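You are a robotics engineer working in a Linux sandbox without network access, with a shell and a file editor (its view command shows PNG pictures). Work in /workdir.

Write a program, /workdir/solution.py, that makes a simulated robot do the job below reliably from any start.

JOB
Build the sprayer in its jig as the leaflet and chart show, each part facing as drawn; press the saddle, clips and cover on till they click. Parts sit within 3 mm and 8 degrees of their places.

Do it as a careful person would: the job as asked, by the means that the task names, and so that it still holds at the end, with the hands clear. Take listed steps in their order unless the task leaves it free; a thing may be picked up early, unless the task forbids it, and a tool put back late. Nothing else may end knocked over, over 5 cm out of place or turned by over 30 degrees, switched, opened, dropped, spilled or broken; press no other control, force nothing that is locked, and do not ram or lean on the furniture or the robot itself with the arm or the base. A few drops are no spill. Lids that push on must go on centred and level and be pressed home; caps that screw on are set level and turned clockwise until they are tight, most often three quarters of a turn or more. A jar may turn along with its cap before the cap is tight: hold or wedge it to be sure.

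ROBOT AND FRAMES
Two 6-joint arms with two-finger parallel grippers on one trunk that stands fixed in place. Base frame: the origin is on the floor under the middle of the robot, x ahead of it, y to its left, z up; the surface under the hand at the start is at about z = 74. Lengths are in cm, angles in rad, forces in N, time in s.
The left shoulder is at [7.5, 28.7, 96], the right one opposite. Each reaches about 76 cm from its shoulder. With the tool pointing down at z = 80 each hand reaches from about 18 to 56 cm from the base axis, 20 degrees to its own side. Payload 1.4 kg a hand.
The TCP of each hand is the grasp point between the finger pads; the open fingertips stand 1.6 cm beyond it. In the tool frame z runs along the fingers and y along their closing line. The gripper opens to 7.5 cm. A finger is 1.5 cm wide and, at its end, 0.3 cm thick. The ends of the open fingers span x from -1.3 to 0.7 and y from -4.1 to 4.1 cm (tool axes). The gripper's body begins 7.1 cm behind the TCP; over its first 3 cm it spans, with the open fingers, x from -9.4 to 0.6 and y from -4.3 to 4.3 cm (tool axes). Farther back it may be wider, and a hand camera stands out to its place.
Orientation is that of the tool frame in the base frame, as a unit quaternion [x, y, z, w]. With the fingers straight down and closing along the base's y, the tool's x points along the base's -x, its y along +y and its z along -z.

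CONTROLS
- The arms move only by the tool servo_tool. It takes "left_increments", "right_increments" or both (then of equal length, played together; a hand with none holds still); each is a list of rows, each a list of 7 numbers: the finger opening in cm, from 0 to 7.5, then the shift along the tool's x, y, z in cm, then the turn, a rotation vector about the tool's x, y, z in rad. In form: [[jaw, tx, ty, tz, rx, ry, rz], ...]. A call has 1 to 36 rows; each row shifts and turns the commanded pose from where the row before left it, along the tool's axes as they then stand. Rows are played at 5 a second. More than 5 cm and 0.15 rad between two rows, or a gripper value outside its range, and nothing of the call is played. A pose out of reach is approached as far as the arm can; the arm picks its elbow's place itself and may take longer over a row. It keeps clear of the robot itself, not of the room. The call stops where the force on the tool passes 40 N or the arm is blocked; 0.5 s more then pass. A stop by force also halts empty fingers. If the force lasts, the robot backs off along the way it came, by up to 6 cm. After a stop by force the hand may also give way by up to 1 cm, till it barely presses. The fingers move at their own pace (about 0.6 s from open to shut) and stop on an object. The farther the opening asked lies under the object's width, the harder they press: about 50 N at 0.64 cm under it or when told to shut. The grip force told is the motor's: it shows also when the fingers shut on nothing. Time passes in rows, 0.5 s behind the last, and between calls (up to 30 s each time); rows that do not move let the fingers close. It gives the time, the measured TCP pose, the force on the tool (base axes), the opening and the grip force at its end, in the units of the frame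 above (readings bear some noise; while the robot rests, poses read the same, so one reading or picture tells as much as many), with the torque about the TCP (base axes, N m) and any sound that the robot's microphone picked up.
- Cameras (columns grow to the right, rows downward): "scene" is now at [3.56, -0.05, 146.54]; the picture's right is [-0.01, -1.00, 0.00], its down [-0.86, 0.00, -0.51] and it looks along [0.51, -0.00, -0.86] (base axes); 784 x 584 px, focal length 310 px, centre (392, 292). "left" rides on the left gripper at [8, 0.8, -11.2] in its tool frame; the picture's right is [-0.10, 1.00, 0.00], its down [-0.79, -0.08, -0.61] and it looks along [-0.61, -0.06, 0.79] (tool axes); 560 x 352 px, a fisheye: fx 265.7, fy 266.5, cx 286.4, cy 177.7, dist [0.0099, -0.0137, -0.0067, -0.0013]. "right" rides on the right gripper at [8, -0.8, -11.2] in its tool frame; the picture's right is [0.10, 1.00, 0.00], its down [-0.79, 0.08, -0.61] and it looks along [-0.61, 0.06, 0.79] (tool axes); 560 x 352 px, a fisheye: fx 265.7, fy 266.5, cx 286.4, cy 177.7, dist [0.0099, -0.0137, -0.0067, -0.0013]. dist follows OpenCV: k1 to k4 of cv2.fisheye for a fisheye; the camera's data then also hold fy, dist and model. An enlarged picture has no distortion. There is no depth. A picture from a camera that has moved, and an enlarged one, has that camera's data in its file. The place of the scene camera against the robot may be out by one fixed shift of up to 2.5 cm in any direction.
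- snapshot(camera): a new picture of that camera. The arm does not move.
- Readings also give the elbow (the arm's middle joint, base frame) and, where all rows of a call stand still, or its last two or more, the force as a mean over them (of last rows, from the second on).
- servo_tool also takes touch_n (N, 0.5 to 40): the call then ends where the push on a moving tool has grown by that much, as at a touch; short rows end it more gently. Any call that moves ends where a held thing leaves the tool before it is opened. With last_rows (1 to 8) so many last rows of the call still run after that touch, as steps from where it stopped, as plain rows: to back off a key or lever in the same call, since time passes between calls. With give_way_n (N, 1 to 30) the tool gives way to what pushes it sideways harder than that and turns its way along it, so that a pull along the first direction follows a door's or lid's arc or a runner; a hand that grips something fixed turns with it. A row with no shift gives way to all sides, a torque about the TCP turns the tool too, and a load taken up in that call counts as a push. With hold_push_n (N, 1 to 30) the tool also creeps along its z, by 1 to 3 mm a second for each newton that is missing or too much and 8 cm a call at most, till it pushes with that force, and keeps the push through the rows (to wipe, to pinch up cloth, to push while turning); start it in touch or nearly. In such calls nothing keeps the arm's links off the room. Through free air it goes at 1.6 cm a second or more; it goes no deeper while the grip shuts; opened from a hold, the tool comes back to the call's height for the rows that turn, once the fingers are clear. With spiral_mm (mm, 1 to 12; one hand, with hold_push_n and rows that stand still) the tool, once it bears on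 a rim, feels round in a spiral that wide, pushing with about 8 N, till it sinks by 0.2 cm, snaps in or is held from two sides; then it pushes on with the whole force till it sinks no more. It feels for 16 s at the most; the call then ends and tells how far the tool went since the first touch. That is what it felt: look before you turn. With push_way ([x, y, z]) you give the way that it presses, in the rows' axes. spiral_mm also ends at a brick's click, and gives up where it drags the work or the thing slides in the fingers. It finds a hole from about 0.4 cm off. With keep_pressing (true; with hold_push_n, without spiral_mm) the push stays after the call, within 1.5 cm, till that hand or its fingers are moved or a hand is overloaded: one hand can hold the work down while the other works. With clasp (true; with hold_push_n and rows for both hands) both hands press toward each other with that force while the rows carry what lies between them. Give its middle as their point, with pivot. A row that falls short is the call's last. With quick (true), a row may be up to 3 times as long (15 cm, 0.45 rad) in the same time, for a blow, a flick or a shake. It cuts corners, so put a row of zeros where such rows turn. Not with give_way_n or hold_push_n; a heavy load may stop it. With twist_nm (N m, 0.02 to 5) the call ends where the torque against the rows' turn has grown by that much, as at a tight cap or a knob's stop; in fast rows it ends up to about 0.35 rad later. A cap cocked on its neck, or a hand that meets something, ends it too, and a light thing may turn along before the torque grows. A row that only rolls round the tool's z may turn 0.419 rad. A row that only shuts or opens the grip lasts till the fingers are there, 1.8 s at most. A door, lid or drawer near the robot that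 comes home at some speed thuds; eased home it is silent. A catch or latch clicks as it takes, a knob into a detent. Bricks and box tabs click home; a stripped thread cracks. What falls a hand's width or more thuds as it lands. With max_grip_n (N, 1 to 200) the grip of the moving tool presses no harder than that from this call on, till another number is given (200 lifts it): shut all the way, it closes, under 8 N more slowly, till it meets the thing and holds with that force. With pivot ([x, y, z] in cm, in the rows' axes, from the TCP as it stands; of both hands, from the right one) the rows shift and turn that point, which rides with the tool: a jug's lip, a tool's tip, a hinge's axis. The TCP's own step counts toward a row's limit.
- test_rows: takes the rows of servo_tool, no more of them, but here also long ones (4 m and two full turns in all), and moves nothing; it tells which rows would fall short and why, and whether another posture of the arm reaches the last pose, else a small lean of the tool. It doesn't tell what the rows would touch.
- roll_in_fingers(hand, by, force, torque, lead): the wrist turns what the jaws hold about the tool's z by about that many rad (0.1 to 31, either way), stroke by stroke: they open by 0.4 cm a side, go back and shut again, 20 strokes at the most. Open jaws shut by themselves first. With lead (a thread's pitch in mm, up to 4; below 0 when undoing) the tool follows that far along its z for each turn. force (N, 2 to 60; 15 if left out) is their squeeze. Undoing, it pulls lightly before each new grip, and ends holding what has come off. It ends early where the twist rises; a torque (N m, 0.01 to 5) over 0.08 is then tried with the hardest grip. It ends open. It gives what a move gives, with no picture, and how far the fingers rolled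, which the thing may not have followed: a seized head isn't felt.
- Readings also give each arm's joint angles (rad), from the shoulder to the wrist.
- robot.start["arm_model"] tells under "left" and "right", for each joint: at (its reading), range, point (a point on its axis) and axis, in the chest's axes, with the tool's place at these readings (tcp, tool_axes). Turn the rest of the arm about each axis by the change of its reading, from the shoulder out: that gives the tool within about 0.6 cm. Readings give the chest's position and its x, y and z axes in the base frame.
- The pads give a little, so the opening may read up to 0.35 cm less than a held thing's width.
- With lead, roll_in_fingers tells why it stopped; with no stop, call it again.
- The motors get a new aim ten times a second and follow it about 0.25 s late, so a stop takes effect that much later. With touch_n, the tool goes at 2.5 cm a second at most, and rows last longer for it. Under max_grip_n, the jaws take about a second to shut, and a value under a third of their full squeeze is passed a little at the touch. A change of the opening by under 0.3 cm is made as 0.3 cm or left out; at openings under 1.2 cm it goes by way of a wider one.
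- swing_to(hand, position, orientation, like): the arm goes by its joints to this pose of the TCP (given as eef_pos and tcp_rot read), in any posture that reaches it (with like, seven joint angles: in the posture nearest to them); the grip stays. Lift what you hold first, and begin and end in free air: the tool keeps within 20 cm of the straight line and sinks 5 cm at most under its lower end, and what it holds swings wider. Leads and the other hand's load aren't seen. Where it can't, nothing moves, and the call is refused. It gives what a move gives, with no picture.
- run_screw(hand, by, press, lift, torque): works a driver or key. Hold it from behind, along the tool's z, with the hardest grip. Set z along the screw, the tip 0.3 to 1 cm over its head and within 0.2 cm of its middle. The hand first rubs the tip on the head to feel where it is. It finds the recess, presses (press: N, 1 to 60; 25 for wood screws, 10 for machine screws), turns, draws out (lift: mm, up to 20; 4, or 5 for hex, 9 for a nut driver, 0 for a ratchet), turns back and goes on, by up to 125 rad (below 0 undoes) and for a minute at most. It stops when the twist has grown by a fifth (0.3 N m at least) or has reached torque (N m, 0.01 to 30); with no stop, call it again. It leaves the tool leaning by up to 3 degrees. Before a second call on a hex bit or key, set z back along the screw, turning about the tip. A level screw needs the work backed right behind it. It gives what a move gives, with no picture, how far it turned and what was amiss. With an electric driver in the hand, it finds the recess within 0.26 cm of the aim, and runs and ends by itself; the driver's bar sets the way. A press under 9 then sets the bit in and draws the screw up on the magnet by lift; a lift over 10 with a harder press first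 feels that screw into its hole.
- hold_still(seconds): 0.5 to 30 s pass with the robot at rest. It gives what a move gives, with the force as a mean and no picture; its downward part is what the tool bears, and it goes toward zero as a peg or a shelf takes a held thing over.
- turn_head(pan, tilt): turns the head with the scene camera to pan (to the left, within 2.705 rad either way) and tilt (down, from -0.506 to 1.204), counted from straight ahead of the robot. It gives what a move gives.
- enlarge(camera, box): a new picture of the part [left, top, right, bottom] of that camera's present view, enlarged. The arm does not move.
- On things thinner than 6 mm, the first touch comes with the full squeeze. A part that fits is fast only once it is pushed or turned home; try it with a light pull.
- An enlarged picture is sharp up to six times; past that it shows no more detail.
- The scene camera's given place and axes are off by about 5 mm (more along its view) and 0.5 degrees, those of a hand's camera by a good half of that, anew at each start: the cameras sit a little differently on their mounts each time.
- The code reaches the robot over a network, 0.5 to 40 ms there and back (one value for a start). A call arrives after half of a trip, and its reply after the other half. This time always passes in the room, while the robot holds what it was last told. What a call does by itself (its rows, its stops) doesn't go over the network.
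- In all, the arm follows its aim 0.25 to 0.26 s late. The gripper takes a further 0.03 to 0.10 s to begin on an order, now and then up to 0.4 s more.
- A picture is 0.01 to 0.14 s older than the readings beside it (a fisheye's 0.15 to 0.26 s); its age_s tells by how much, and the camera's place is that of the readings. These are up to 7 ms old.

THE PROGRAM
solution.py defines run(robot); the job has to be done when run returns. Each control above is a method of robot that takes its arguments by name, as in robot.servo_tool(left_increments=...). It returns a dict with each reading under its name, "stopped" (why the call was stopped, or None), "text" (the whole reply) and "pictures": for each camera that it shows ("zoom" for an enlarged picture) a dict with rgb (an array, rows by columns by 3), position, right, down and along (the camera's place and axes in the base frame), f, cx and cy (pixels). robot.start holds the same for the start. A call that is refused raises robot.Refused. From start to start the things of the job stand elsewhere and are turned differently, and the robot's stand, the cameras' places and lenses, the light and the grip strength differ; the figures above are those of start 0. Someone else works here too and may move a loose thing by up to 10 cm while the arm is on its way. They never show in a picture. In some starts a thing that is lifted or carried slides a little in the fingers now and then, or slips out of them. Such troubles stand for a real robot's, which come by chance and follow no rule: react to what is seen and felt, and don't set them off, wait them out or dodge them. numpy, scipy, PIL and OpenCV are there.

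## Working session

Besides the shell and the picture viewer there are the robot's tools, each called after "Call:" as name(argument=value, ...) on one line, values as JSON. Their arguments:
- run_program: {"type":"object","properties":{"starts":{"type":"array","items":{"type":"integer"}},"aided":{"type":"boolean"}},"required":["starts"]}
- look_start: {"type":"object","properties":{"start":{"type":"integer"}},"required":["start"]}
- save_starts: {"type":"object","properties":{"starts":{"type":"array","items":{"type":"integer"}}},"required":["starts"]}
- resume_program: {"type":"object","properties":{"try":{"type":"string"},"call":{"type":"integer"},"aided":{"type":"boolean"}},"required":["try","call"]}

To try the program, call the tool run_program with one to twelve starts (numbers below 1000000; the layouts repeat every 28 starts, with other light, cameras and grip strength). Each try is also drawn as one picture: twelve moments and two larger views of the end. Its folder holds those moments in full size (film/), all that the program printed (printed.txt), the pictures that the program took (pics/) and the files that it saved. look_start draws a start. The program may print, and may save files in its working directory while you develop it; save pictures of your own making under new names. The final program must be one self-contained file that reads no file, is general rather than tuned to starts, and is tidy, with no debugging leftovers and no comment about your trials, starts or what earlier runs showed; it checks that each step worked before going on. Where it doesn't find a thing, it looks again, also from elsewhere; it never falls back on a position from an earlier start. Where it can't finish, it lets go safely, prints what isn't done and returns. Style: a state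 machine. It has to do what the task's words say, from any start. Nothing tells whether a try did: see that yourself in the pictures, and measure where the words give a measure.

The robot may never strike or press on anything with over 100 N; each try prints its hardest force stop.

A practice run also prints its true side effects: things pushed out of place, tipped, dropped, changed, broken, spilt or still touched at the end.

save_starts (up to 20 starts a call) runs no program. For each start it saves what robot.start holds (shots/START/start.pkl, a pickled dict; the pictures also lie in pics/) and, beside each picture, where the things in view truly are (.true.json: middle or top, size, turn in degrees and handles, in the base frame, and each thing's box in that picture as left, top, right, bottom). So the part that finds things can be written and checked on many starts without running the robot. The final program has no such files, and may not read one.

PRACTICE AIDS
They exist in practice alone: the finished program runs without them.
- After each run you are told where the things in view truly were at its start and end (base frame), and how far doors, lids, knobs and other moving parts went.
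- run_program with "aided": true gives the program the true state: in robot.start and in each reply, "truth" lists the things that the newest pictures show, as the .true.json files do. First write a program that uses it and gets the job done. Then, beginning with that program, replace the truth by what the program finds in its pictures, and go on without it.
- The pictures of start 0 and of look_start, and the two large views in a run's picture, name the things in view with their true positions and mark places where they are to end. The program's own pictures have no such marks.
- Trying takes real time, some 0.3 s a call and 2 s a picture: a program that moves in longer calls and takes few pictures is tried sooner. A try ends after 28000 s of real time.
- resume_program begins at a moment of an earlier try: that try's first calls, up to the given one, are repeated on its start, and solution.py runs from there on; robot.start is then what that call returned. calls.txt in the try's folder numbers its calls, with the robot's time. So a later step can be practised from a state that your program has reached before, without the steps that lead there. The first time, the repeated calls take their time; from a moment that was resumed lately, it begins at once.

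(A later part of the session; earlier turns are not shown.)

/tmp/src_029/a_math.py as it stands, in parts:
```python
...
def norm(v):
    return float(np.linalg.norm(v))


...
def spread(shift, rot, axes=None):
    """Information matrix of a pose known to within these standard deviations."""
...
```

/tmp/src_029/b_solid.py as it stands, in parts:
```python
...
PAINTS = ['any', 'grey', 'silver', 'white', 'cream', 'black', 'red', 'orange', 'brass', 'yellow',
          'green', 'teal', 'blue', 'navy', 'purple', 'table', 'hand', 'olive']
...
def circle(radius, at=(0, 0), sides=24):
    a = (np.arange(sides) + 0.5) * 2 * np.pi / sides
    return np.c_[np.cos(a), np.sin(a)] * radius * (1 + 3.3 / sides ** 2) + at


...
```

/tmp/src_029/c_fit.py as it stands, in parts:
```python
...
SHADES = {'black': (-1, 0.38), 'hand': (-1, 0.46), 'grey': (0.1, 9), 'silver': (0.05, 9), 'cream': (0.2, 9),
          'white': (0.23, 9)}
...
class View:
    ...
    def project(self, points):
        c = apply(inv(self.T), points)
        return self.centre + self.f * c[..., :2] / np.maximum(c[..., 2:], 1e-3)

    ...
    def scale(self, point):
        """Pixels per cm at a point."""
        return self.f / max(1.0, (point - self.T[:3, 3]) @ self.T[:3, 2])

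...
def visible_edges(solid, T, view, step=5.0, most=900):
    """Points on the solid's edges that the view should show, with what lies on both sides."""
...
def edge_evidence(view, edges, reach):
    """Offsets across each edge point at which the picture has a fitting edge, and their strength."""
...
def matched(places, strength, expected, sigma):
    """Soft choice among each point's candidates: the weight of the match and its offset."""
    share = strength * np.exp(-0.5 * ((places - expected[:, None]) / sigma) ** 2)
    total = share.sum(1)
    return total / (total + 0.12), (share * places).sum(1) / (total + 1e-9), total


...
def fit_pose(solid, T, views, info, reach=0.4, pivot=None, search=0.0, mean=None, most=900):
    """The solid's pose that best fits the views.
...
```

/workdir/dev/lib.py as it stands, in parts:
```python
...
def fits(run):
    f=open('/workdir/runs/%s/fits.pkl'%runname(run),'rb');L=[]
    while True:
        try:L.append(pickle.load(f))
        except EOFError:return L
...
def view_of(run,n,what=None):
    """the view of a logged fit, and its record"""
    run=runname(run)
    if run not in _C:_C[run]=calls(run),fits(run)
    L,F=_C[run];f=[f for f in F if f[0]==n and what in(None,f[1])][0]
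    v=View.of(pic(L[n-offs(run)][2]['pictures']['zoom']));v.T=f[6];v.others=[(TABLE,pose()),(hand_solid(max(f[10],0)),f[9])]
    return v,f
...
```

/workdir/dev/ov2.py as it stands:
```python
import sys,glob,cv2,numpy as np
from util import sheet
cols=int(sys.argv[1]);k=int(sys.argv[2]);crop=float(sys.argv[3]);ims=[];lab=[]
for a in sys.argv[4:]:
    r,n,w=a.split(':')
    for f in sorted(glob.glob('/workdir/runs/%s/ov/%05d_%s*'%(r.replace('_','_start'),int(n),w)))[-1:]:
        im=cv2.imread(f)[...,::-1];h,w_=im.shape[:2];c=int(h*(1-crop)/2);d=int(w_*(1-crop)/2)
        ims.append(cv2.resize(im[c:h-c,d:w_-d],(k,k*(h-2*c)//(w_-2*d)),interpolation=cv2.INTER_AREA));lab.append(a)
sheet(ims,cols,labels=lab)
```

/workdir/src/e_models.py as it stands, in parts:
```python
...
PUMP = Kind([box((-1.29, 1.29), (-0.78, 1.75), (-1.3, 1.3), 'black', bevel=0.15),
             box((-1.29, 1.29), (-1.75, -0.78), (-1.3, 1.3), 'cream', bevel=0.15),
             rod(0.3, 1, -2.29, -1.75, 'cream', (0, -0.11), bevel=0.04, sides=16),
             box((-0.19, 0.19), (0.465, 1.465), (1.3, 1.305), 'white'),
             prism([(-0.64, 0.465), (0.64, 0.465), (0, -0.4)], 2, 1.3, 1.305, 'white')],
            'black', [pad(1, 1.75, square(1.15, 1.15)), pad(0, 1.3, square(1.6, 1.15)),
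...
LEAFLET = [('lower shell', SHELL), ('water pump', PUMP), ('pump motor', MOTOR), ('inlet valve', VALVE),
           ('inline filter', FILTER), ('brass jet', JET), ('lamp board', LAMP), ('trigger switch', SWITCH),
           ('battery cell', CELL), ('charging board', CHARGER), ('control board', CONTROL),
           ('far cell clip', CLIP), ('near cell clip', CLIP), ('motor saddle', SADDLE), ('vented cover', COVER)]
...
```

Call:
run_program(starts=[16,44], aided=true)

```text
start 16: the program ran to its end; ended at 417 s after 240 calls; force stops 0; side effects: none; picture: runs/033_start16/film.png
truly, at the start (base frame, cm): lower shell middle [66.3, 29.5, 75.8], turned -90.0 degrees; pump motor middle [50.4, 41.5, 75.8], turned -112.0 degrees; water pump middle [73.4, 6.8, 75.9], turned 41.0 degrees; inline filter middle [44.6, 47.7, 74.9], turned 67.0 degrees; inlet valve middle [52.6, 20.1, 75.8], turned -110.0 degrees; lamp board middle [45.7, 30.0, 76.4], turned -90.0 degrees; brass jet middle [69.1, 14.9, 74.8], turned 54.0 degrees; battery cell middle [43.9, -12.7, 74.9], turned -115.0 degrees; control board middle [48.3, -28.8, 76.1], turned -90.0 degrees; charging board middle [50.9, -35.0, 76.1], turned -90.0 degrees; trigger switch middle [54.8, -34.4, 75.1], turned 115.0 degrees; motor saddle middle [44.4, 7.8, 74.6], turned 128.0 degrees; cell clip middle [49.1, -54.1, 74.6], turned 102.0 degrees; cell clip middle [56.4, -6.3, 75.6], turned -88.0 degrees; vented cover middle [66.3, -34.0, 75.3], turned -90.0 degrees; kitting board middle [48.3, -33.5, 75.0], turned -90.0 degrees
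truly, at the end (base frame, cm): lower shell middle [60.8, -3.0, 77.3], turned -90.0 degrees; pump motor middle [50.4, 41.5, 75.8], turned -112.0 degrees; water pump middle [66.8, -1.1, 78.1], turned -90.0 degrees; inline filter middle [44.6, 47.7, 74.9], turned 67.0 degrees; inlet valve middle [52.6, 20.1, 75.8], turned -110.0 degrees; lamp board middle [45.7, 30.0, 76.4], turned -90.0 degrees; brass jet middle [69.1, 14.9, 74.8], turned 54.0 degrees; battery cell middle [43.9, -12.7, 74.9], turned -115.0 degrees; control board middle [48.3, -28.8, 76.1], turned -90.0 degrees; charging board middle [50.9, -35.0, 76.1], turned -90.0 degrees; trigger switch middle [54.8, -34.4, 75.1], turned 115.0 degrees; motor saddle middle [44.4, 7.8, 74.6], turned 128.0 degrees; cell clip middle [49.1, -54.1, 74.6], turned 102.0 degrees; cell clip middle [57.8, -42.5, 74.6], turned 91.0 degrees; vented cover middle [66.3, -34.0, 75.3], turned -90.0 degrees; leaflet middle [88.5, 19.7, 87.3], turned -93.0 degrees
halted
calls 240 sim 417.1 real 506

start 44: the program ran to its end; ended at 563 s after 330 calls; force stops 0; side effects: none; picture: runs/033_start44/film.png
truly, at the start (base frame, cm): lower shell middle [66.3, 29.5, 75.8], turned -90.0 degrees; pump motor middle [50.3, 41.5, 75.8], turned -111.0 degrees; water pump middle [73.4, 6.8, 75.9], turned 41.0 degrees; inline filter middle [44.6, 47.8, 74.9], turned 67.0 degrees; inlet valve middle [52.6, 20.1, 75.8], turned -110.0 degrees; lamp board middle [45.7, 30.0, 76.4], turned -90.0 degrees; brass jet middle [69.1, 14.9, 74.8], turned 54.0 degrees; battery cell middle [43.9, -12.7, 74.9], turned -115.0 degrees; control board middle [48.3, -28.8, 76.1], turned -90.0 degrees; charging board middle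 [51.0, -35.0, 76.1], turned -90.0 degrees; trigger switch middle [54.8, -34.4, 75.1], turned 115.0 degrees; motor saddle middle [44.4, 7.9, 74.6], turned 128.0 degrees; cell clip middle [49.1, -54.0, 74.6], turned 102.0 degrees; cell clip middle [56.4, -6.2, 75.6], turned -88.0 degrees; vented cover middle [66.3, -34.0, 75.3], turned -90.0 degrees; kitting board middle [48.3, -33.5, 75.0], turned -90.0 degrees
truly, at the end (base frame, cm): lower shell middle [60.9, -2.9, 77.3], turned -90.0 degrees; pump motor middle [50.3, 41.5, 75.8], turned -111.0 degrees; water pump middle [66.9, -1.1, 78.1], turned -91.0 degrees; inline filter middle [44.6, 47.8, 74.9], turned 67.0 degrees; inlet valve middle [52.6, 20.1, 75.8], turned -110.0 degrees; lamp board middle [45.7, 30.0, 76.4], turned -90.0 degrees; brass jet middle [68.5, 15.3, 74.8], turned 51.0 degrees; battery cell middle [43.9, -12.7, 74.9], turned -115.0 degrees; control board middle [48.3, -28.8, 76.1], turned -90.0 degrees; charging board middle [51.0, -35.0, 76.1], turned -90.0 degrees; trigger switch middle [54.8, -34.4, 75.1], turned 115.0 degrees; motor saddle middle [44.4, 7.9, 74.6], turned 128.0 degrees; cell clip middle [49.1, -54.0, 74.6], turned 102.0 degrees; cell clip middle [43.2, -0.5, 74.6], turned -59.0 degrees; vented cover middle [66.3, -34.0, 75.3], turned -90.0 degrees; leaflet middle [88.5, 19.8, 87.3], turned -93.0 degrees
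halted
calls 330 sim 563.1 real 739
```

```bash
cd /workdir; for r in 16 44; do echo == $r; grep -vE "^ +([0-9]+ (held|base|placed)|step|align|  step|cal|reach|gap|released|down|inserted)" runs/033_start$r/log.txt | grep -vE "^[0-9]+ .*(carry|approach|grasp|release|choose|align|insert|put_down|accept)" | cut -c1-150; done
```

```text
== 16
0 t=0 real=0 set_up 
39 t=73 real=76 survey 
    survey: jig [60.22 -4.69] boards [1, -1] missing []
49 t=78 real=111 plan water pump
    NO PLAN
49 t=78 real=113 sweep water pump
    51 sight 0.70 [0.02 -0.31 -0.15] [2.20 -0.40 0.30]  s0.2%
    sweep [73.32 3.72 78.02] t57 az-45 r55 sl1.3 [70.32 8.92 78.02] t57 az-45 r55 sl5.7
      at [0.25 -0.03 0.54] [-1.20 0.80 0.80] [73.4, 6.8, 75.9] y41 t19
      at [0.72 -0.12 1.35] [-0.10 0.00 -0.50] [71.2, 11.2, 75.9] y40 t22
      at [-0.22 0.04 -0.48] [1.90 -0.40 -1.00] [71.1, 11.2, 75.9] y39 t22
56 t=120 real=143 search water pump
    survey: jig [60.22 -4.69] boards [1, -1] missing []
66 t=125 real=165 plan water pump
    L w4.6 c6.4 [69.34 10.25 76.95] t54 az-45 r0 sl2.3 -> [41.70 -1.01 76.68] t54 az-45 r0 sl23.1 table ROUGH
    68 sight 0.33 [0.52 -0.34 -0.53] [2.30 -0.60 -1.40]  s0.3%
    70 sight 0.30 [-0.03 -0.05 0.12] [0.20 0.10 0.10]  s-0.1%
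    TRUTH water pump [-28.30 -32.21 -1.26] yaw 134 tilt 0
88 t=170 real=210 relocate water pump
    89 sight 0.31 [0.26 -0.16 -0.42] [1.60 -1.30 -1.90]  s0.2%
89 t=170 real=215 plan near cell clip
    R w1.9 c1.9 [55.75 -7.89 77.24] t21 az90 r0 sl3.0 -> [56.00 -43.98 76.23] t21 az-90 r0 sl3.7 table ROUGH
    92 sight 0.56 [-0.037 0.061 0.031] [-0.00 0.00 0.30]  s-0.3%
    94 sight 0.38 [-0.000 0.000 0.014] [-0.20 1.60 -0.10]  s-0.4%
    TRUTH near cell clip [-3.62 -79.44 -2.42] yaw 181 tilt 90
109 t=212 real=256 relocate near cell clip
    110 sight 0.57 [0.22 0.01 0.02] [0.00 0.10 -0.30]  s-1.0%
110 t=212 real=260 plan lower shell
    L w1.5 c8.7 [65.43 28.91 77.21] t55 az-1 r0 sl11.2 -> [59.06 -3.68 78.87] t52 az-2 r0 sl4.9 seat
    113 sight 0.58 [0.16 -0.26 -0.05] [0.30 -0.10 0.10]  s0.0%
    115 sight 0.55 [0.012 -0.050 0.025] [0.10 0.00 -0.00]  s-0.0%
    TRUTH shell [60.9, -3.0, 77.3] -90.00 0
142 t=262 real=317 check lower shell
    CHECK lower shell 0.07 0.17
    TRUTH shell [60.9, -3.0, 77.3] -90.00 0
145 t=267 real=325 plan water pump
    R w3.5 c5.4 [44.56 -3.98 76.87] t31 az134 r2 sl4.4 -> [63.95 -2.67 79.02] t45 az-2 r0 sl1.8 seat
    148 sight 0.19 [-0.45 -0.08 -0.09] [1.40 -0.10 1.90]  s0.1%
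    150 sight 0.12 [-0.06 0.14 -0.02] [0.40 -0.00 -1.50]  s0.3%
150 t=282 real=338 search water pump
    survey: jig [60.22 -4.69] boards [1, -1] missing []
160 t=287 real=357 check water pump
    CHECK water pump 4.95 163.16
    CHECK water pump 5.38 156.61
169 t=317 real=388 search water pump
    survey: jig [60.22 -4.69] boards [1, -1] missing []
179 t=325 real=410 plan water pump
    R w2.6 c9.9 [42.56 -2.86 76.17] t0 az-161 r0 sl3.5 -> [42.65 -1.39 76.17] t0 az30 r0 sl7.3 table
    181 sight 0.68 [0.088 0.010 -0.038] [-0.50 0.60 -0.20]  s-0.0%
    183 sight 0.65 [0.009 0.042 -0.030] [-0.30 0.80 0.00]  s0.3%
    TRUTH water pump [-23.00 0.29 -2.76] yaw 31 tilt 0
205 t=371 real=450 relocate water pump
    206 sight 0.72 [0.014 -0.064 -0.048] [0.50 0.30 0.20]  s0.3%
206 t=371 real=452 plan water pump
    R w3.5 c7.0 [41.68 -3.09 76.92] t52 az31 r1 sl25.2 -> [64.71 -2.69 79.80] t53 az-2 r0 sl3.5 seat
    208 sight 0.25 [0.11 0.32 0.30] [-0.40 1.00 1.30]  s-0.1%
    210 sight 0.27 [0.00 0.01 -0.13] [-0.90 -0.70 2.00]  s0.3%
    TRUTH water pump [0.10 0.19 0.04] yaw 0 tilt 0
235 t=411 real=498 check water pump
    CHECK water pump 0.10 3.43
    FINAL water pump [0.10 0.19 0.04] yaw 0 tilt 0
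== 44
0 t=0 real=0 set_up 
39 t=72 real=75 survey 
    survey: jig [60.27 -4.63] boards [1, -1] missing []
49 t=77 real=110 plan water pump
    NO PLAN
49 t=77 real=112 sweep water pump
    51 sight 0.70 [0.03 -0.42 -0.19] [2.10 -0.40 0.30]  s0.2%
    sweep [73.10 4.15 78.12] t57 az-45 r55 sl1.6 [70.10 9.34 78.12] t57 az-45 r55 sl6.0
      at [0.25 -0.13 0.59] [0.50 -1.00 0.90] [73.4, 6.8, 75.9] y41 t19
      at [0.71 -0.26 1.38] [1.90 0.00 0.30] [72.1, 11.0, 76.1] y16 t13
      at [-0.07 -0.01 -0.32] [2.00 -0.70 -0.60] [71.6, 13.0, 75.3] y15 t90
56 t=119 real=144 search water pump
    survey: jig [60.27 -4.63] boards [1, -1] missing []
66 t=124 real=169 plan near cell clip
    L w2.7 c12.1 [54.39 -7.84 76.69] t53 az1 r0 sl5.0 -> [45.23 16.23 77.07] t37 az45 r0 sl16.5 table
    68 sight 0.53 [-0.05 -0.10 0.23] [-0.40 -0.80 0.10]  s-0.3%
    71 sight 0.29 [-0.005 0.015 -0.039] [-0.10 0.20 0.00]  s0.2%
78 t=157 real=199 let_go near cell clip
81 t=161 real=203 relocate near cell clip
    82 sight 0.49 [0.02 0.19 0.08] [0.10 -0.30 0.10]  s-0.1%
82 t=161 real=206 plan near cell clip
    R w1.9 c1.1 [55.78 -7.75 77.19] t21 az90 r0 sl3.0 -> [42.01 -2.02 75.93] t21 az120 r0 sl8.0 table ROUGH
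    85 sight 0.59 [0.05 0.02 -0.22] [0.40 0.90 -0.00]  s-0.6%
    88 sight 0.45 [0.001 0.080 0.011] [0.00 0.80 0.20]  s-0.3%
    TRUTH near cell clip [-18.22 -37.44 -2.42] yaw 31 tilt 90
111 t=205 real=250 relocate near cell clip
    112 sight 0.66 [0.14 0.08 -0.13] [-0.10 0.80 -0.60]  s-1.2%
112 t=205 real=254 plan lower shell
    L w1.5 c8.2 [65.39 28.98 77.20] t55 az-1 r0 sl11.3 -> [59.11 -3.62 78.87] t52 az-1 r0 sl4.8 seat
    115 sight 0.57 [0.23 -0.17 -0.07] [0.40 -0.10 0.20]  s0.0%
    117 sight 0.53 [-0.007 -0.075 0.003] [-0.10 -0.00 -0.20]  s-0.0%
    TRUTH shell [60.9, -3.0, 77.3] -90.00 0
151 t=261 real=320 check lower shell
    CHECK lower shell 0.12 0.11
    TRUTH shell [60.9, -3.0, 77.3] -90.00 0
154 t=267 real=328 plan water pump
    L w2.6 c26.9 [69.16 10.63 76.92] t53 az14 r0 sl1.7 -> [43.00 -5.23 77.64] t41 az-90 r0 sl10.7 table
    156 sight 0.46 [0.39 -0.08 -0.11] [0.10 -0.50 0.80]  s0.1%
    159 sight 0.36 [-0.06 -0.02 -0.22] [0.10 0.20 1.20]  s0.3%
    TRUTH water pump [-23.00 -4.01 -2.76] yaw 1 tilt 90
183 t=309 real=366 relocate water pump
    184 sight 0.39 [0.08 0.31 -0.39] [-1.10 -0.20 0.60]  s0.2%
184 t=309 real=368 plan water pump
    R w3.5 c13.7 [41.24 -6.86 76.65] t54 az8 r11 sl27.1 -> [42.29 -5.77 77.15] t37 az-60 r0 sl5.1 table
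    187 sight -0.00 [0.22 0.52 -0.29] [-1.30 -0.10 7.20]  s0.2%
187 t=319 real=377 search water pump
    survey: jig [60.27 -4.63] boards [1, -1] missing []
197 t=324 real=397 check water pump
    CHECK water pump 5.53 127.61
    CHECK water pump 5.08 94.72
206 t=353 real=428 search water pump
    survey: jig [60.27 -4.63] boards [1, -1] missing []
216 t=361 real=449 check water pump
    CHECK water pump 5.40 121.67
    CHECK water pump 5.17 105.25
225 t=391 real=481 search water pump
    survey: jig [60.27 -4.63] boards [1, -1] missing []
235 t=399 real=503 check water pump
    CHECK water pump 5.00 123.83
    CHECK water pump 4.79 111.90
244 t=429 real=531 search water pump
    survey: jig [60.27 -4.63] boards [1, -1] missing []
254 t=437 real=552 check water pump
    CHECK water pump 4.71 122.50
    CHECK water pump 5.10 82.08
263 t=467 real=592 search water pump
    survey: jig [60.27 -4.63] boards [1, -1] missing []
273 t=475 real=618 plan water pump
    R w2.6 c9.7 [43.16 -7.10 76.25] t7 az89 r0 sl9.1 -> [52.17 -13.00 77.26] t8 az-0 r0 sl2.9 table
    275 sight 0.70 [-0.10 0.06 -0.07] [-0.00 0.20 -0.00]  s0.2%
    277 sight 0.70 [-0.08 0.12 0.01] [-0.20 0.30 0.20]  s0.0%
    TRUTH water pump [-13.00 -10.11 -1.76] yaw -89 tilt 90
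292 t=514 real=664 relocate water pump
    293 sight 0.67 [0.27 0.04 -0.11] [-0.20 0.90 0.10]  s0.2%
293 t=514 real=666 plan water pump
    R w3.5 c5.7 [53.49 -14.17 78.44] t38 az90 r0 sl6.2 -> [64.23 -2.64 79.37] t53 az-1 r0 sl4.0 seat
    295 sight 0.48 [-0.41 -0.14 0.04] [0.10 -0.30 -0.50]  s0.0%
    297 sight 0.45 [0.053 0.080 -0.041] [0.00 -0.90 -0.10]  s0.5%
    TRUTH water pump [0.10 0.09 0.04] yaw -1 tilt 0
325 t=557 real=728 check water pump
    CHECK water pump 0.05 0.98
    FINAL water pump [0.10 0.09 0.04] yaw -1 tilt 0
```

```bash
cd /workdir/dev; python3 ov2.py 3 420 1.0 033_16:148:sight 033_16:150:sight 033_16:208:sight 033_44:184:sight 033_44:187:sight 033_16:68:sight
```

```text
(no output)
```

View /tmp/a.png

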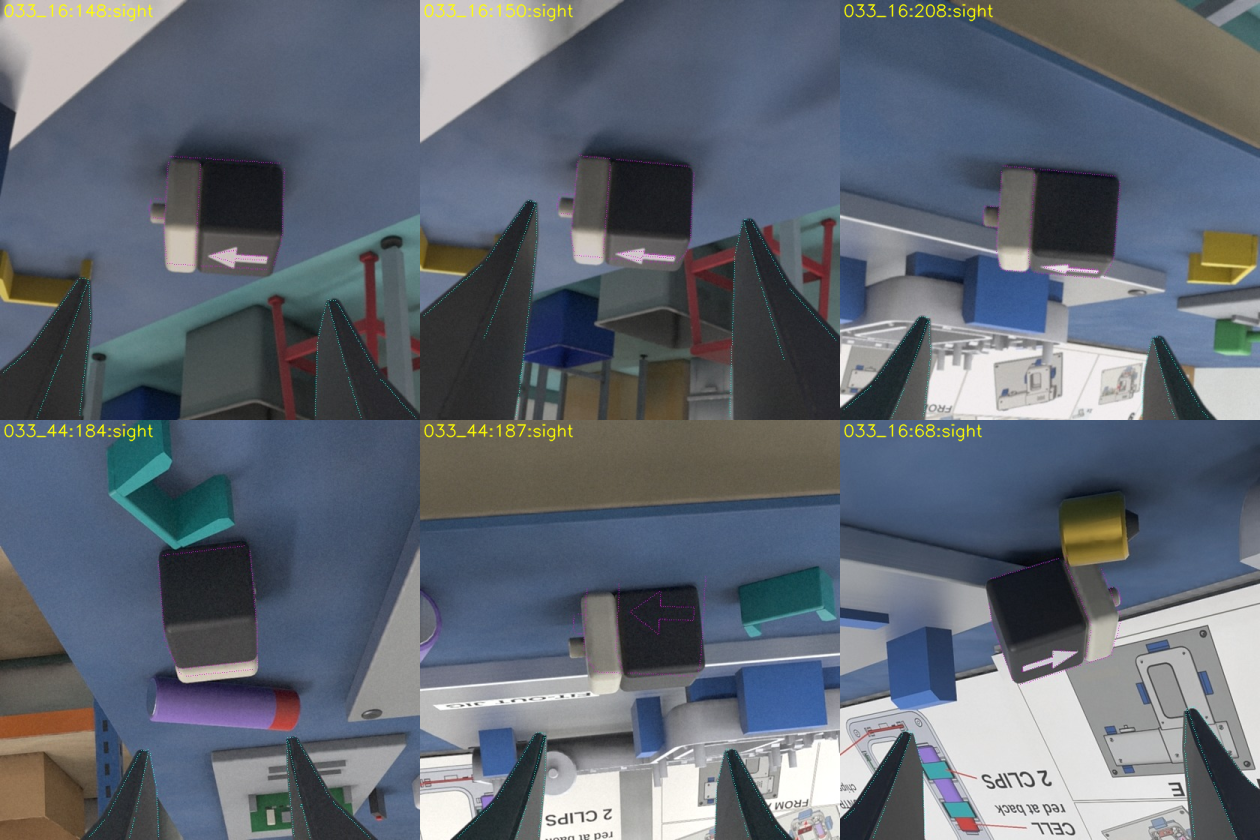

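```bash
cd /workdir; cat src/c_fit.py
```

```text
# ---------------------------------------------------------------- pictures and model fitting

# Colour of each paint as (log red/green, log blue/green) once grey is balanced, and its tolerance.
HUES = {'red': (1.05, -0.04, 0.28), 'orange': (0.47, -1.0, 0.24), 'brass': (0.16, -0.8, 0.33),
        'yellow': (0.2, -1.1, 0.2), 'green': (-0.6, -0.47, 0.28), 'teal': (-1.0, 0.03, 0.28),
        'blue': (-0.46, 0.52, 0.24), 'navy': (-0.17, 0.5, 0.2), 'purple': (0.25, 0.59, 0.24),
        'table': (-0.24, 0.29, 0.26), 'olive': (-0.12, -0.48, 0.65)}

# Range of brightness of the paints that have no colour.
SHADES = {'black': (-1, 0.38), 'hand': (-1, 0.46), 'grey': (0.1, 9), 'silver': (0.05, 9), 'cream': (0.2, 9),
          'white': (0.23, 9)}


def chroma(colours):
    c = np.log(np.maximum(colours, 0) + 0.025)
    return c[..., 0] - c[..., 1], c[..., 2] - c[..., 1]


def likeness(colours, paint):
    """How well balanced colours, scaled to a table brightness of 0.3, fit a paint (0 to 1)."""
    name = PAINTS[paint]
    u, v = chroma(colours)
    strength = np.hypot(u, v)
    if name in HUES:
        u0, v0, tolerance = HUES[name]
        off = np.arctan2(u * v0 - v * u0, u * u0 + v * v0)
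        share = strength / math.hypot(u0, v0)
        return np.exp(-0.5 * (off / tolerance) ** 2) * np.clip((share - 0.2) / 0.25, 0, 1)
    if name == 'any':
        return np.ones(u.shape, np.float32)
    light = colours.mean(-1)
    plain = np.exp(-0.5 * (strength / {'silver': 0.45, 'cream': 0.28}.get(name, 0.21)) ** 2)
    low, high = SHADES[name]
    return plain * np.clip(np.minimum(light - low, high - light) / 0.13, 0, 1)


def balance(raw):
    """The gain that makes the grey things among these colours grey, and the table 0.3 bright."""
    colours = raw.reshape(-1, 3) / np.float32(255)
    u, v = chroma(colours)
    light = colours.mean(1)
    plain = (np.hypot(u, v) < 0.2) & (light > 0.3) & (light < 0.9)
    table = (v - u > 0.35) & (v - u < 0.95) & (np.abs(u + v) < 0.25)
    tint, levels = np.ones(3), [(0.0, 0.03)]
    if plain.mean() > 0.04:
        tint = np.median(light[plain, None] / colours[plain], 0)
        levels.append((math.log(0.55 / np.median(light[plain])), 0.3 * plain.mean()))
    if table.mean() > 0.04:
        levels.append((math.log(0.3 / np.median(light[table])), table.mean()))
    values, weights = zip(*levels)
    return tint * math.exp(np.average(values, weights=weights))


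class View:
    """An undistorted picture, its camera's pose and the gain that balances its colours."""

    def __init__(self, raw, T, f, centre, gain=1.0):
        self.raw, self.T, self.f, self.centre, self.gain = raw, T, f, centre, gain
        self.size = np.array(raw.shape[1::-1])
        self.blurred = {}
        self.others = []

    @classmethod
    def of(cls, picture):
        u, _, v = np.linalg.svd(np.stack([picture[k] for k in ('right', 'down', 'along')], 1))
        return cls(picture['rgb'], pose(u @ v, picture['position']), picture['f'],
                   np.array([picture['cx'], picture['cy']]) - 0.5, balance(picture['rgb'][::6, ::6]))

    def cut(self, low, side, shrink=1.0):
        """The box of these sides, from this pixel on, as a view of its own."""
        side = np.ceil(np.broadcast_to(side, 2)).astype(int)
        size = np.round(side * shrink).astype(int)
        patch = cv2.getRectSubPix(self.raw, tuple(side.tolist()), tuple((low + (side - 1) / 2).tolist()))
        view = View(cv2.resize(patch, tuple(size.tolist()), interpolation=cv2.INTER_AREA), self.T,
                    self.f * size[0] / side[0], (self.centre - low + 0.5) * size / side - 0.5, self.gain)
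        view.others = self.others
        return view

    def around(self, point, radius, pixels=None):
        """What lies within a radius of a point, shrunk to so many pixels a side."""
        half = math.ceil(radius * self.scale(point))
        return self.cut(np.round(self.project(point)) - half, 2 * half, pixels / (2 * half) if pixels else 1.0)

    def whole(self, scale):
        """The whole view, shrunk to so many pixels for a cm of the table."""
        return self.cut(np.zeros(2), self.size, min(1.0, scale / self.scale(self.on_level(self.size / 2, TABLE_Z))))

    def smooth(self, sigma):
        if sigma not in self.blurred:
            colours = self.raw.astype(np.float32) * (np.float32(self.gain) / 255)
            self.blurred[sigma] = cv2.GaussianBlur(colours, (0, 0), sigma)
        return self.blurred[sigma]

    def pixels(self):
        return np.stack(np.meshgrid(np.arange(self.size[0]), np.arange(self.size[1])), -1)

    def project(self, points):
        c = apply(inv(self.T), points)
        return self.centre + self.f * c[..., :2] / np.maximum(c[..., 2:], 1e-3)

    def rays(self, pixels):
        d = (np.asarray(pixels, float) - self.centre) / self.f
        return unit(np.concatenate([d, np.ones(d.shape[:-1] + (1,))], -1)) @ self.T[:3, :3].T

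    def on_level(self, pixels, z):
        rays, eye = self.rays(pixels), self.T[:3, 3]
        return eye + rays * ((z - eye[2]) / rays[..., 2:])

    def scale(self, point):
        """Pixels per cm at a point."""
        return self.f / max(1.0, (point - self.T[:3, 3]) @ self.T[:3, 2])

    def shows(self, pixels, margin=3):
        return ((pixels > margin) & (pixels < self.size - 1 - margin)).all(-1)

    def colours(self, pixels, sigma=0.6):
        flat = pixels.reshape(len(pixels), -1, 2).astype(np.float32)
        out = cv2.remap(self.smooth(sigma), flat[..., 0], flat[..., 1], cv2.INTER_LINEAR,
                        borderMode=cv2.BORDER_REPLICATE)
        return out.reshape(pixels.shape[:-1] + (3,))


Edges = namedtuple('Edges', 'points pixels normals paints contrast weights index along')


def visible_edges(solid, T, view, step=5.0, most=900):
    """Points on the solid's edges that the view should show, with what lies on both sides."""
    eye = view.T[:3, 3]
    ends, normals = apply(T, solid.edges), solid.edge_normals @ T[:3, :3].T
    facing = (normals * (eye - ends.mean(1))[:, None]).sum(2) > 0
    outline = facing[:, 0] ^ facing[:, 1]
    ahead = ((ends - eye) @ view.T[:3, 2] > 1.5).all(1)
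    flat = view.project(ends)
    inside = ((flat.max(1) > 0) & (flat.min(1) < view.size)).all(1)
    crease = facing.all(1) & ~solid.edge_smooth & (solid.edge_bevel < 0.12)
    index = np.flatnonzero((outline | crease) & ahead & inside & solid.edge_sharp)
    length = np.minimum(np.linalg.norm(flat[index, 1] - flat[index, 0], axis=1), 900)
    step = max(step, length.sum() / (3 * most))
    counts = np.diff(np.floor(np.r_[0, np.cumsum(length / step)]).astype(int))
    first = np.repeat(np.cumsum(counts) - counts, counts)
    along = (np.arange(counts.sum()) - first + 0.5) / np.repeat(counts, counts)
    index = np.repeat(index, counts)
    run = ends[index, 1] - ends[index, 0]
    sharp = ends[index, 0] + along[:, None] * run
    pixels = view.project(sharp)
    tangent = unit(view.project(sharp + 0.01 * unit(run)) - pixels)
    across = np.c_[tangent[:, 1], -tangent[:, 0]]
    pair = normals[index]
    outward = unit(np.cross(run, sharp - eye))
    outward *= np.where((outward * pair.sum(1)).sum(1) < 0, -1, 1)[:, None]
    outward = np.where(outline[index, None], outward, unit(pair.sum(1)))
    core = pair.sum(1) / np.maximum(1 + (pair[:, 0] * pair[:, 1]).sum(1), 0.3)[:, None]
    points = sharp + solid.edge_bevel[index, None] * (outward - core)
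    rounded = solid.edge_bevel[index] / np.linalg.norm(run, axis=1)
    keep = view.shows(pixels) & ((np.minimum(along, 1 - along) > rounded) | (rounded > 0.15))
    rows = np.flatnonzero(keep)
    n = len(rows)
    probes = np.vstack([pixels[rows] + s * across[rows] for s in (0, -1.3, 1.3)])
    depth, paint, normal = cast([(solid, T)] + view.others, eye, view.rays(probes))
    depth, paint, normal = depth.reshape(3, n), paint.reshape(3, n), normal.reshape(3, n, 3)
    distance = np.linalg.norm(sharp[rows] - eye, axis=1)
    differs = (paint[1] != paint[2]) | ((normal[1] * normal[2]).sum(1) < 0.85) | (
        np.abs(depth[1] - depth[2]) > 0.7)
    hand = (paint[1:] == PAINT['hand']) & (depth[1:] < distance) & (solid.paints[0] != PAINT['hand'])
    seen = (depth[0] > distance - 0.04) & differs & ~hand.any(0)
    height = eye[2] + depth[1:] * view.rays(pixels[rows])[:, 2]
    contrast = normal[2, :, 2] - normal[1, :, 2] + np.clip(0.5 * (height[1] - height[0]), -0.6, 0.6)
    contrast = np.where(paint[1] == paint[2], contrast, 0)
    weights = np.where(paint[1] == paint[2], np.clip(np.abs(contrast), 0.15, 0.8), 1.0)
    chosen = np.flatnonzero(seen)
    if len(chosen) > most:
        chosen = chosen[np.linspace(0, len(chosen) - 1, most).astype(int)]
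    rows = rows[chosen]
    return Edges(points[rows], view.project(points[rows]), across[rows], paint[1:, chosen].T,
                 contrast[chosen], weights[chosen], index[rows], along[rows])


def edge_evidence(view, edges, reach):
    """Offsets across each edge point at which the picture has a fitting edge, and their strength."""
    stride = max(1.0, reach / 14)
    offsets = np.arange(-reach - 2 * stride, reach + 2.1 * stride, stride)
    tangent = np.c_[-edges.normals[:, 1], edges.normals[:, 0]]
    line = edges.pixels[:, None] + offsets[:, None] * edges.normals[:, None]
    sigma = 0.6 * round(stride)
    colours = sum(view.colours(line + s * tangent[:, None], sigma) for s in (-1.5, 0, 1.5)) / 3
    change = colours[:, 2:] - colours[:, :-2]
    slope = np.linalg.norm(change, axis=2)
    left, mid, right = slope[:, :-2], slope[:, 1:-1], slope[:, 2:]
    peak = (mid >= left) & (mid > right)
    places = offsets[2:-2] + stride * peak * 0.5 * (left - right) / np.minimum(left - 2 * mid + right, -1e-6)
    floor = 0.025 + 0.09 * colours[:, 2:-2].mean(2)
    strength = peak * mid ** 2 / (mid ** 2 + floor ** 2)
    sides = colours[:, :-4], colours[:, 4:]
    for side in (0, 1):
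        for paint in set(edges.paints[:, side]) - {PAINT['any']}:
            rows = np.flatnonzero(edges.paints[:, side] == paint)
            strength[rows] *= 0.1 + 0.9 * likeness(sides[side][rows], paint)
            if PAINTS[paint] in HUES or PAINTS[paint] == 'black':
                rows = rows[edges.paints[rows, 1 - side] == PAINT['any']]
                strength[rows] *= 1 - 0.7 * likeness(sides[1 - side][rows], paint)
    brighter = np.sign(change[:, 1:-1].sum(2))
    wrong = brighter * edges.contrast[:, None] < -0.25
    return places, np.where(wrong, 0.25, 1) * strength * view.shows(line[:, 2:-2], 1)


def edge_jacobian(view, edges, pivot):
    """Pixels that each edge point moves across its edge for a twist about the pivot."""
    c = apply(inv(view.T), edges.points)
    n = edges.normals
    pull = np.c_[n, -(n * c[:, :2]).sum(1) / c[:, 2]] * (view.f / c[:, 2:]) @ view.T[:3, :3].T
    return np.c_[pull, np.cross(edges.points - pivot, pull)]


def matched(places, strength, expected, sigma):
    """Soft choice among each point's candidates: the weight of the match and its offset."""
    share = strength * np.exp(-0.5 * ((places - expected[:, None]) / sigma) ** 2)
    total = share.sum(1)
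    return total / (total + 0.12), (share * places).sum(1) / (total + 1e-9), total


def best_shift(view, edges, reach):
    """The shift of the picture, within reach pixels, that lays most edge points on edges."""
    stride = max(1, round(reach / 22))
    rows = np.linspace(0, len(edges.pixels) - 1, min(350, len(edges.pixels))).astype(int)
    part = Edges(*(a[rows] for a in edges))
    grid = np.arange(-reach, reach + 0.1, stride)
    shifts = np.stack(np.meshgrid(grid, grid), -1).reshape(-1, 2)
    gap = 0.8 * stride + 0.8
    score = np.zeros(len(shifts))
    for paints in {tuple(p) for p in part.paints}:
        k = np.flatnonzero((part.paints == paints).all(1))
        at = part.pixels[k, None] + shifts
        a, b = (view.colours(at + s * part.normals[k, None], 0.6 * stride) for s in (-gap, gap))
        slope = ((a - b) ** 2).sum(2)
        fit = slope / (slope + (0.04 + 0.07 * (a + b).mean(2)) ** 2)
        fit *= (0.1 + 0.9 * likeness(a, paints[0])) * (0.1 + 0.9 * likeness(b, paints[1]))
        fit *= np.where(np.sign((b - a).sum(2)) * part.contrast[k, None] < -0.25, 0.25, 1)
        score += part.weights[k] @ np.where(view.shows(at, 0), fit, 0.15)
    score *= 1 - 0.15 * (shifts ** 2).sum(1) / reach ** 2
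    return shifts[score.argmax()]


Fit = namedtuple('Fit', 'T info score count')
SIZE_DOUBT = 0.018


def fit_pose(solid, T, views, info, reach=0.4, pivot=None, search=0.0, mean=None, most=900):
    """The solid's pose that best fits the views.

    info is the information matrix, about the pivot, of the expected pose (mean, else T).
    reach and search are how far, in cm, edges are looked for and the whole is shifted first.
    The solid may look a little larger or smaller than it is, so its size tells its distance only roughly.
    """
    mean = T if mean is None else mean
    pivot = apply(T, solid.middle) if pivot is None else pivot
    if search:
        view = views[0]
        edges = visible_edges(solid, T, view, most=most)
        if len(edges.pixels) > 8:
            scale = view.scale(edges.points.mean(0))
            shift = best_shift(view, edges, search * scale) / scale
            T = shifted(T, view.T[:3, :2] @ shift)
    size = 0.0
    for span in (reach, reach / 2, reach / 4, 0):
        sets = []
        for view in views:
            edges = visible_edges(solid, T, view, most=most)
            if len(edges.pixels):
                scale = view.scale(edges.points.mean(0))
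                pixels, close = max(3.0, span * scale, 0.06 * scale), max(1.3, 0.027 * scale)
                J, sight_line = edge_jacobian(view, edges, pivot), edges.points.mean(0) - view.T[:3, 3]
                swell = J[:, :3] @ sight_line * SIZE_DOUBT / solid.radius
                sets.append((edges.weights, np.c_[J, swell], pixels, close, *edge_evidence(view, edges, pixels)))
        if not sets:
            return Fit(T, info, 0.0, 0)
        prior = block_diag(info, 1)
        off, change = np.r_[twist_between(mean, T, pivot), 0], np.r_[np.zeros(6), size]
        for share in (0.6, 0.5, 0.42, 0.35, 0.3, 0.27, 0.27):
            total, pull, hit, count = prior.copy(), -prior @ off, 0.0, 0.0
            for weights, J, pixels, close, places, strength in sets:
                sigma = max(0.8, share * pixels)
                sure, offset, _ = matched(places, strength, J @ change, sigma)
                w = weights * sure / (4 * sigma ** 2) * min(1, 200 / len(J))
                total += J.T @ (w[:, None] * J)
                pull += J.T @ (w * offset)
                hit += weights @ np.minimum(1, 1.6 * matched(places, strength, J @ change, close)[2])
                count += weights.sum()
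            change = np.linalg.solve(total, pull)
        T, size, score = moved(T, change[:6], pivot), change[6], hit / count
    note_size(size * SIZE_DOUBT / solid.radius)  #dev
    return Fit(T, np.linalg.inv(np.linalg.inv(total)[:6, :6]), score, count)
```

```bash
cd /workdir/dev; cat > m_sup.py <<'E'
from lib import *
ims=[]
for a in sys.argv[1:] if 0 else __import__('sys').argv[1:]:
    r,n,w=a.split(':');r=r.replace('_','_start');v,f=view_of(r,int(n),w);kind=dict(LEAFLET)[f[2]]
    T=f[4];e=visible_edges(kind.solid,T,v);sc=v.scale(e.points.mean(0))
    pl,st=edge_evidence(v,e,max(3,.06*sc));h=np.minimum(1,1.6*matched(pl,st,np.zeros(len(pl)),max(1.3,.027*sc))[2])
    print(a,'score %.2f'%(e.weights@h/e.weights.sum()),'gain',v.gain,'scale',sc)
    for pp in {tuple(p) for p in e.paints}:
        k=(e.paints==pp).all(1);print('   ',PAINTS[pp[0]],PAINTS[pp[1]],k.sum(),'%.2f'%h[k].mean())
    im=np.clip(v.raw*np.float32(v.gain)*1.3,0,255).astype(np.uint8).copy()
    for p,x in zip(e.pixels,h): cv2.circle(im,tuple(np.rint(p).astype(int).tolist()),1,(int(255*(1-x)),int(255*x),0),-1)
    c=v.project(T[:3,3]).astype(int);R=int(sc*(kind.reach+.3));ims.append(cv2.resize(cv2.getRectSubPix(im,(2*R,2*R),tuple(c.astype(float))),(430,430),interpolation=cv2.INTER_CUBIC))
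cv2.imwrite('/tmp/a.png',np.hstack(ims)[...,::-1])
E
python3 m_sup.py 033_16:150:sight 033_16:208:sight 033_16:183:sight
```

```text
033_16:150:sight score 0.32 gain [0.775 0.742 0.746] scale 43.29308918694755
    cream cream 5 0.36
    table black 43 0.27
    black table 21 0.62
    table cream 41 0.27
    cream table 9 0.13
    cream black 25 0.20
    black white 27 0.51
    white black 22 0.17
033_16:208:sight score 0.45 gain [0.94  0.917 0.927] scale 43.397789737679766
    cream cream 6 0.23
    table black 44 0.15
    black table 21 0.95
    table cream 41 0.63
    cream table 8 0.41
    cream black 26 0.56
    black white 27 0.22
    white black 22 0.40
033_16:183:sight score 0.85 gain [0.734 0.705 0.707] scale 44.95068603478534
    table black 65 0.75
    black table 9 0.77
    table cream 33 0.90
    cream black 20 0.69
    black white 32 1.00
    white black 34 0.98
```

View /tmp/a.png

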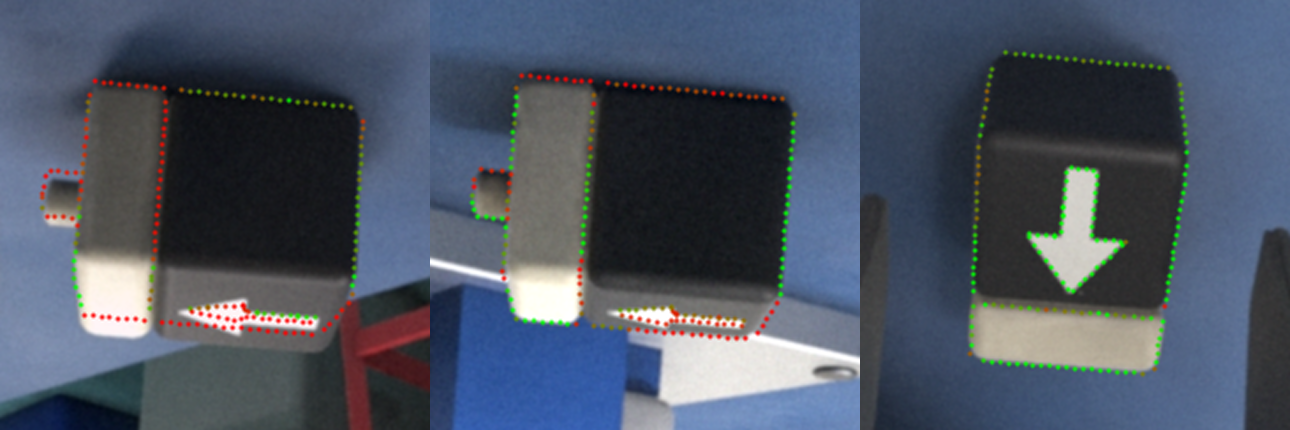

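```bash
cd /workdir/dev; cat > m_cream.py <<'E'
from lib import *
import sys
rows=[]
for run in [d.split('/')[-1] for d in sorted(glob.glob('/workdir/runs/03[23]*'))]:
    for f in fits(run):
        if f[2]=='water pump' and f[1] in('sight','held'):
            v,f=view_of(run,f[0],f[1]);out=[]
            for low in (0.2,0.08):
                SHADES['cream']=(low,9)
                ft=fit_pose(PUMP.solid,f[4],[v],spread(.2,.03),0.35,search=.4);out.append(ft)
            rows.append((out[0].score,out[1].score,norm((out[0].T-out[1].T)[:3,3])))
rows=np.array(rows);print(len(rows),rows.mean(0));print(rows[np.argsort(rows[:,0])[:16]].round(2).T)
E
python3 m_cream.py; cat t_find.py | head -40
```

```text
130 [0.663 0.687 0.011]
[[0.08 0.16 0.22 0.27 0.3  0.31 0.34 0.38 0.4  0.41 0.43 0.44 0.44 0.44 0.45 0.45]
 [0.08 0.17 0.22 0.28 0.3  0.31 0.42 0.38 0.45 0.5  0.45 0.5  0.47 0.5  0.52 0.46]
 [0.01 0.04 0.   0.01 0.01 0.   0.06 0.   0.01 0.01 0.05 0.01 0.04 0.03 0.04 0.03]]
import sys;sys.path.insert(0,'/workdir/dev')
from lib import *
def compare(b,truth,v=None):
    ims=[];D=[];out=[]
    for p in b.parts:
        tr=[x for x in truth if x['name'] in p.name]
        if p.T is None or not tr: out.append((p.name,None,'' if tr else 'no truth'));continue
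        c=p.middle();x=min(tr,key=lambda x:norm(c-x['centre']));D.append(c-x['centre'])
        R=p.T[:3,:3];yaw=math.atan2(R[1,0],R[0,0])/DEG-90;tilt=math.acos(np.clip(R[2,2],-1,1))/DEG
        if p.kind.round_axis is None:
            dy=(yaw-x['yaw']+180)%360-180
            if len(p.kind.twins)==2: dy=(dy+90)%180-90
            bad=abs(tilt-x['tilt'])>6 or (abs(dy)>6 and x['tilt']<60)
        else:
            a=R[:,p.kind.round_axis];yaw=math.atan2(a[1],a[0])/DEG-(180 if p.kind.round_axis else 90);dy=(yaw-x['yaw']+180)%360-180
            if len(p.kind.twins)==48: dy=(dy+90)%180-90
            bad=abs(dy)>6
        out.append((p.name,D[-1],'dyaw %.0f tilt %.0f/%d'%(dy,tilt,x['tilt']) if bad else ''))
    m=np.median(D,0);print('  offset',m,end=' ')
    for n,d,s in out:
        if d is None or s or norm(d-m)>.6: print('|',n,None if d is None else (d-m).round(1),s,end=' ')
    print()
if __name__=='__main__':
  for run in sys.argv[1:]:
    v,truth=mosaic_view(run);b=Bench();t=time.time();b.find_jig(v);b.survey(v);print(run,round(time.time()-t),end='')
    pickle.dump((b.jig,b.boards,b.top,b.walls,[p.T for p in b.parts]),open('/tmp/bench_%s.pkl'%run.split('start')[1],'wb'))
    compare(b,truth)
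```

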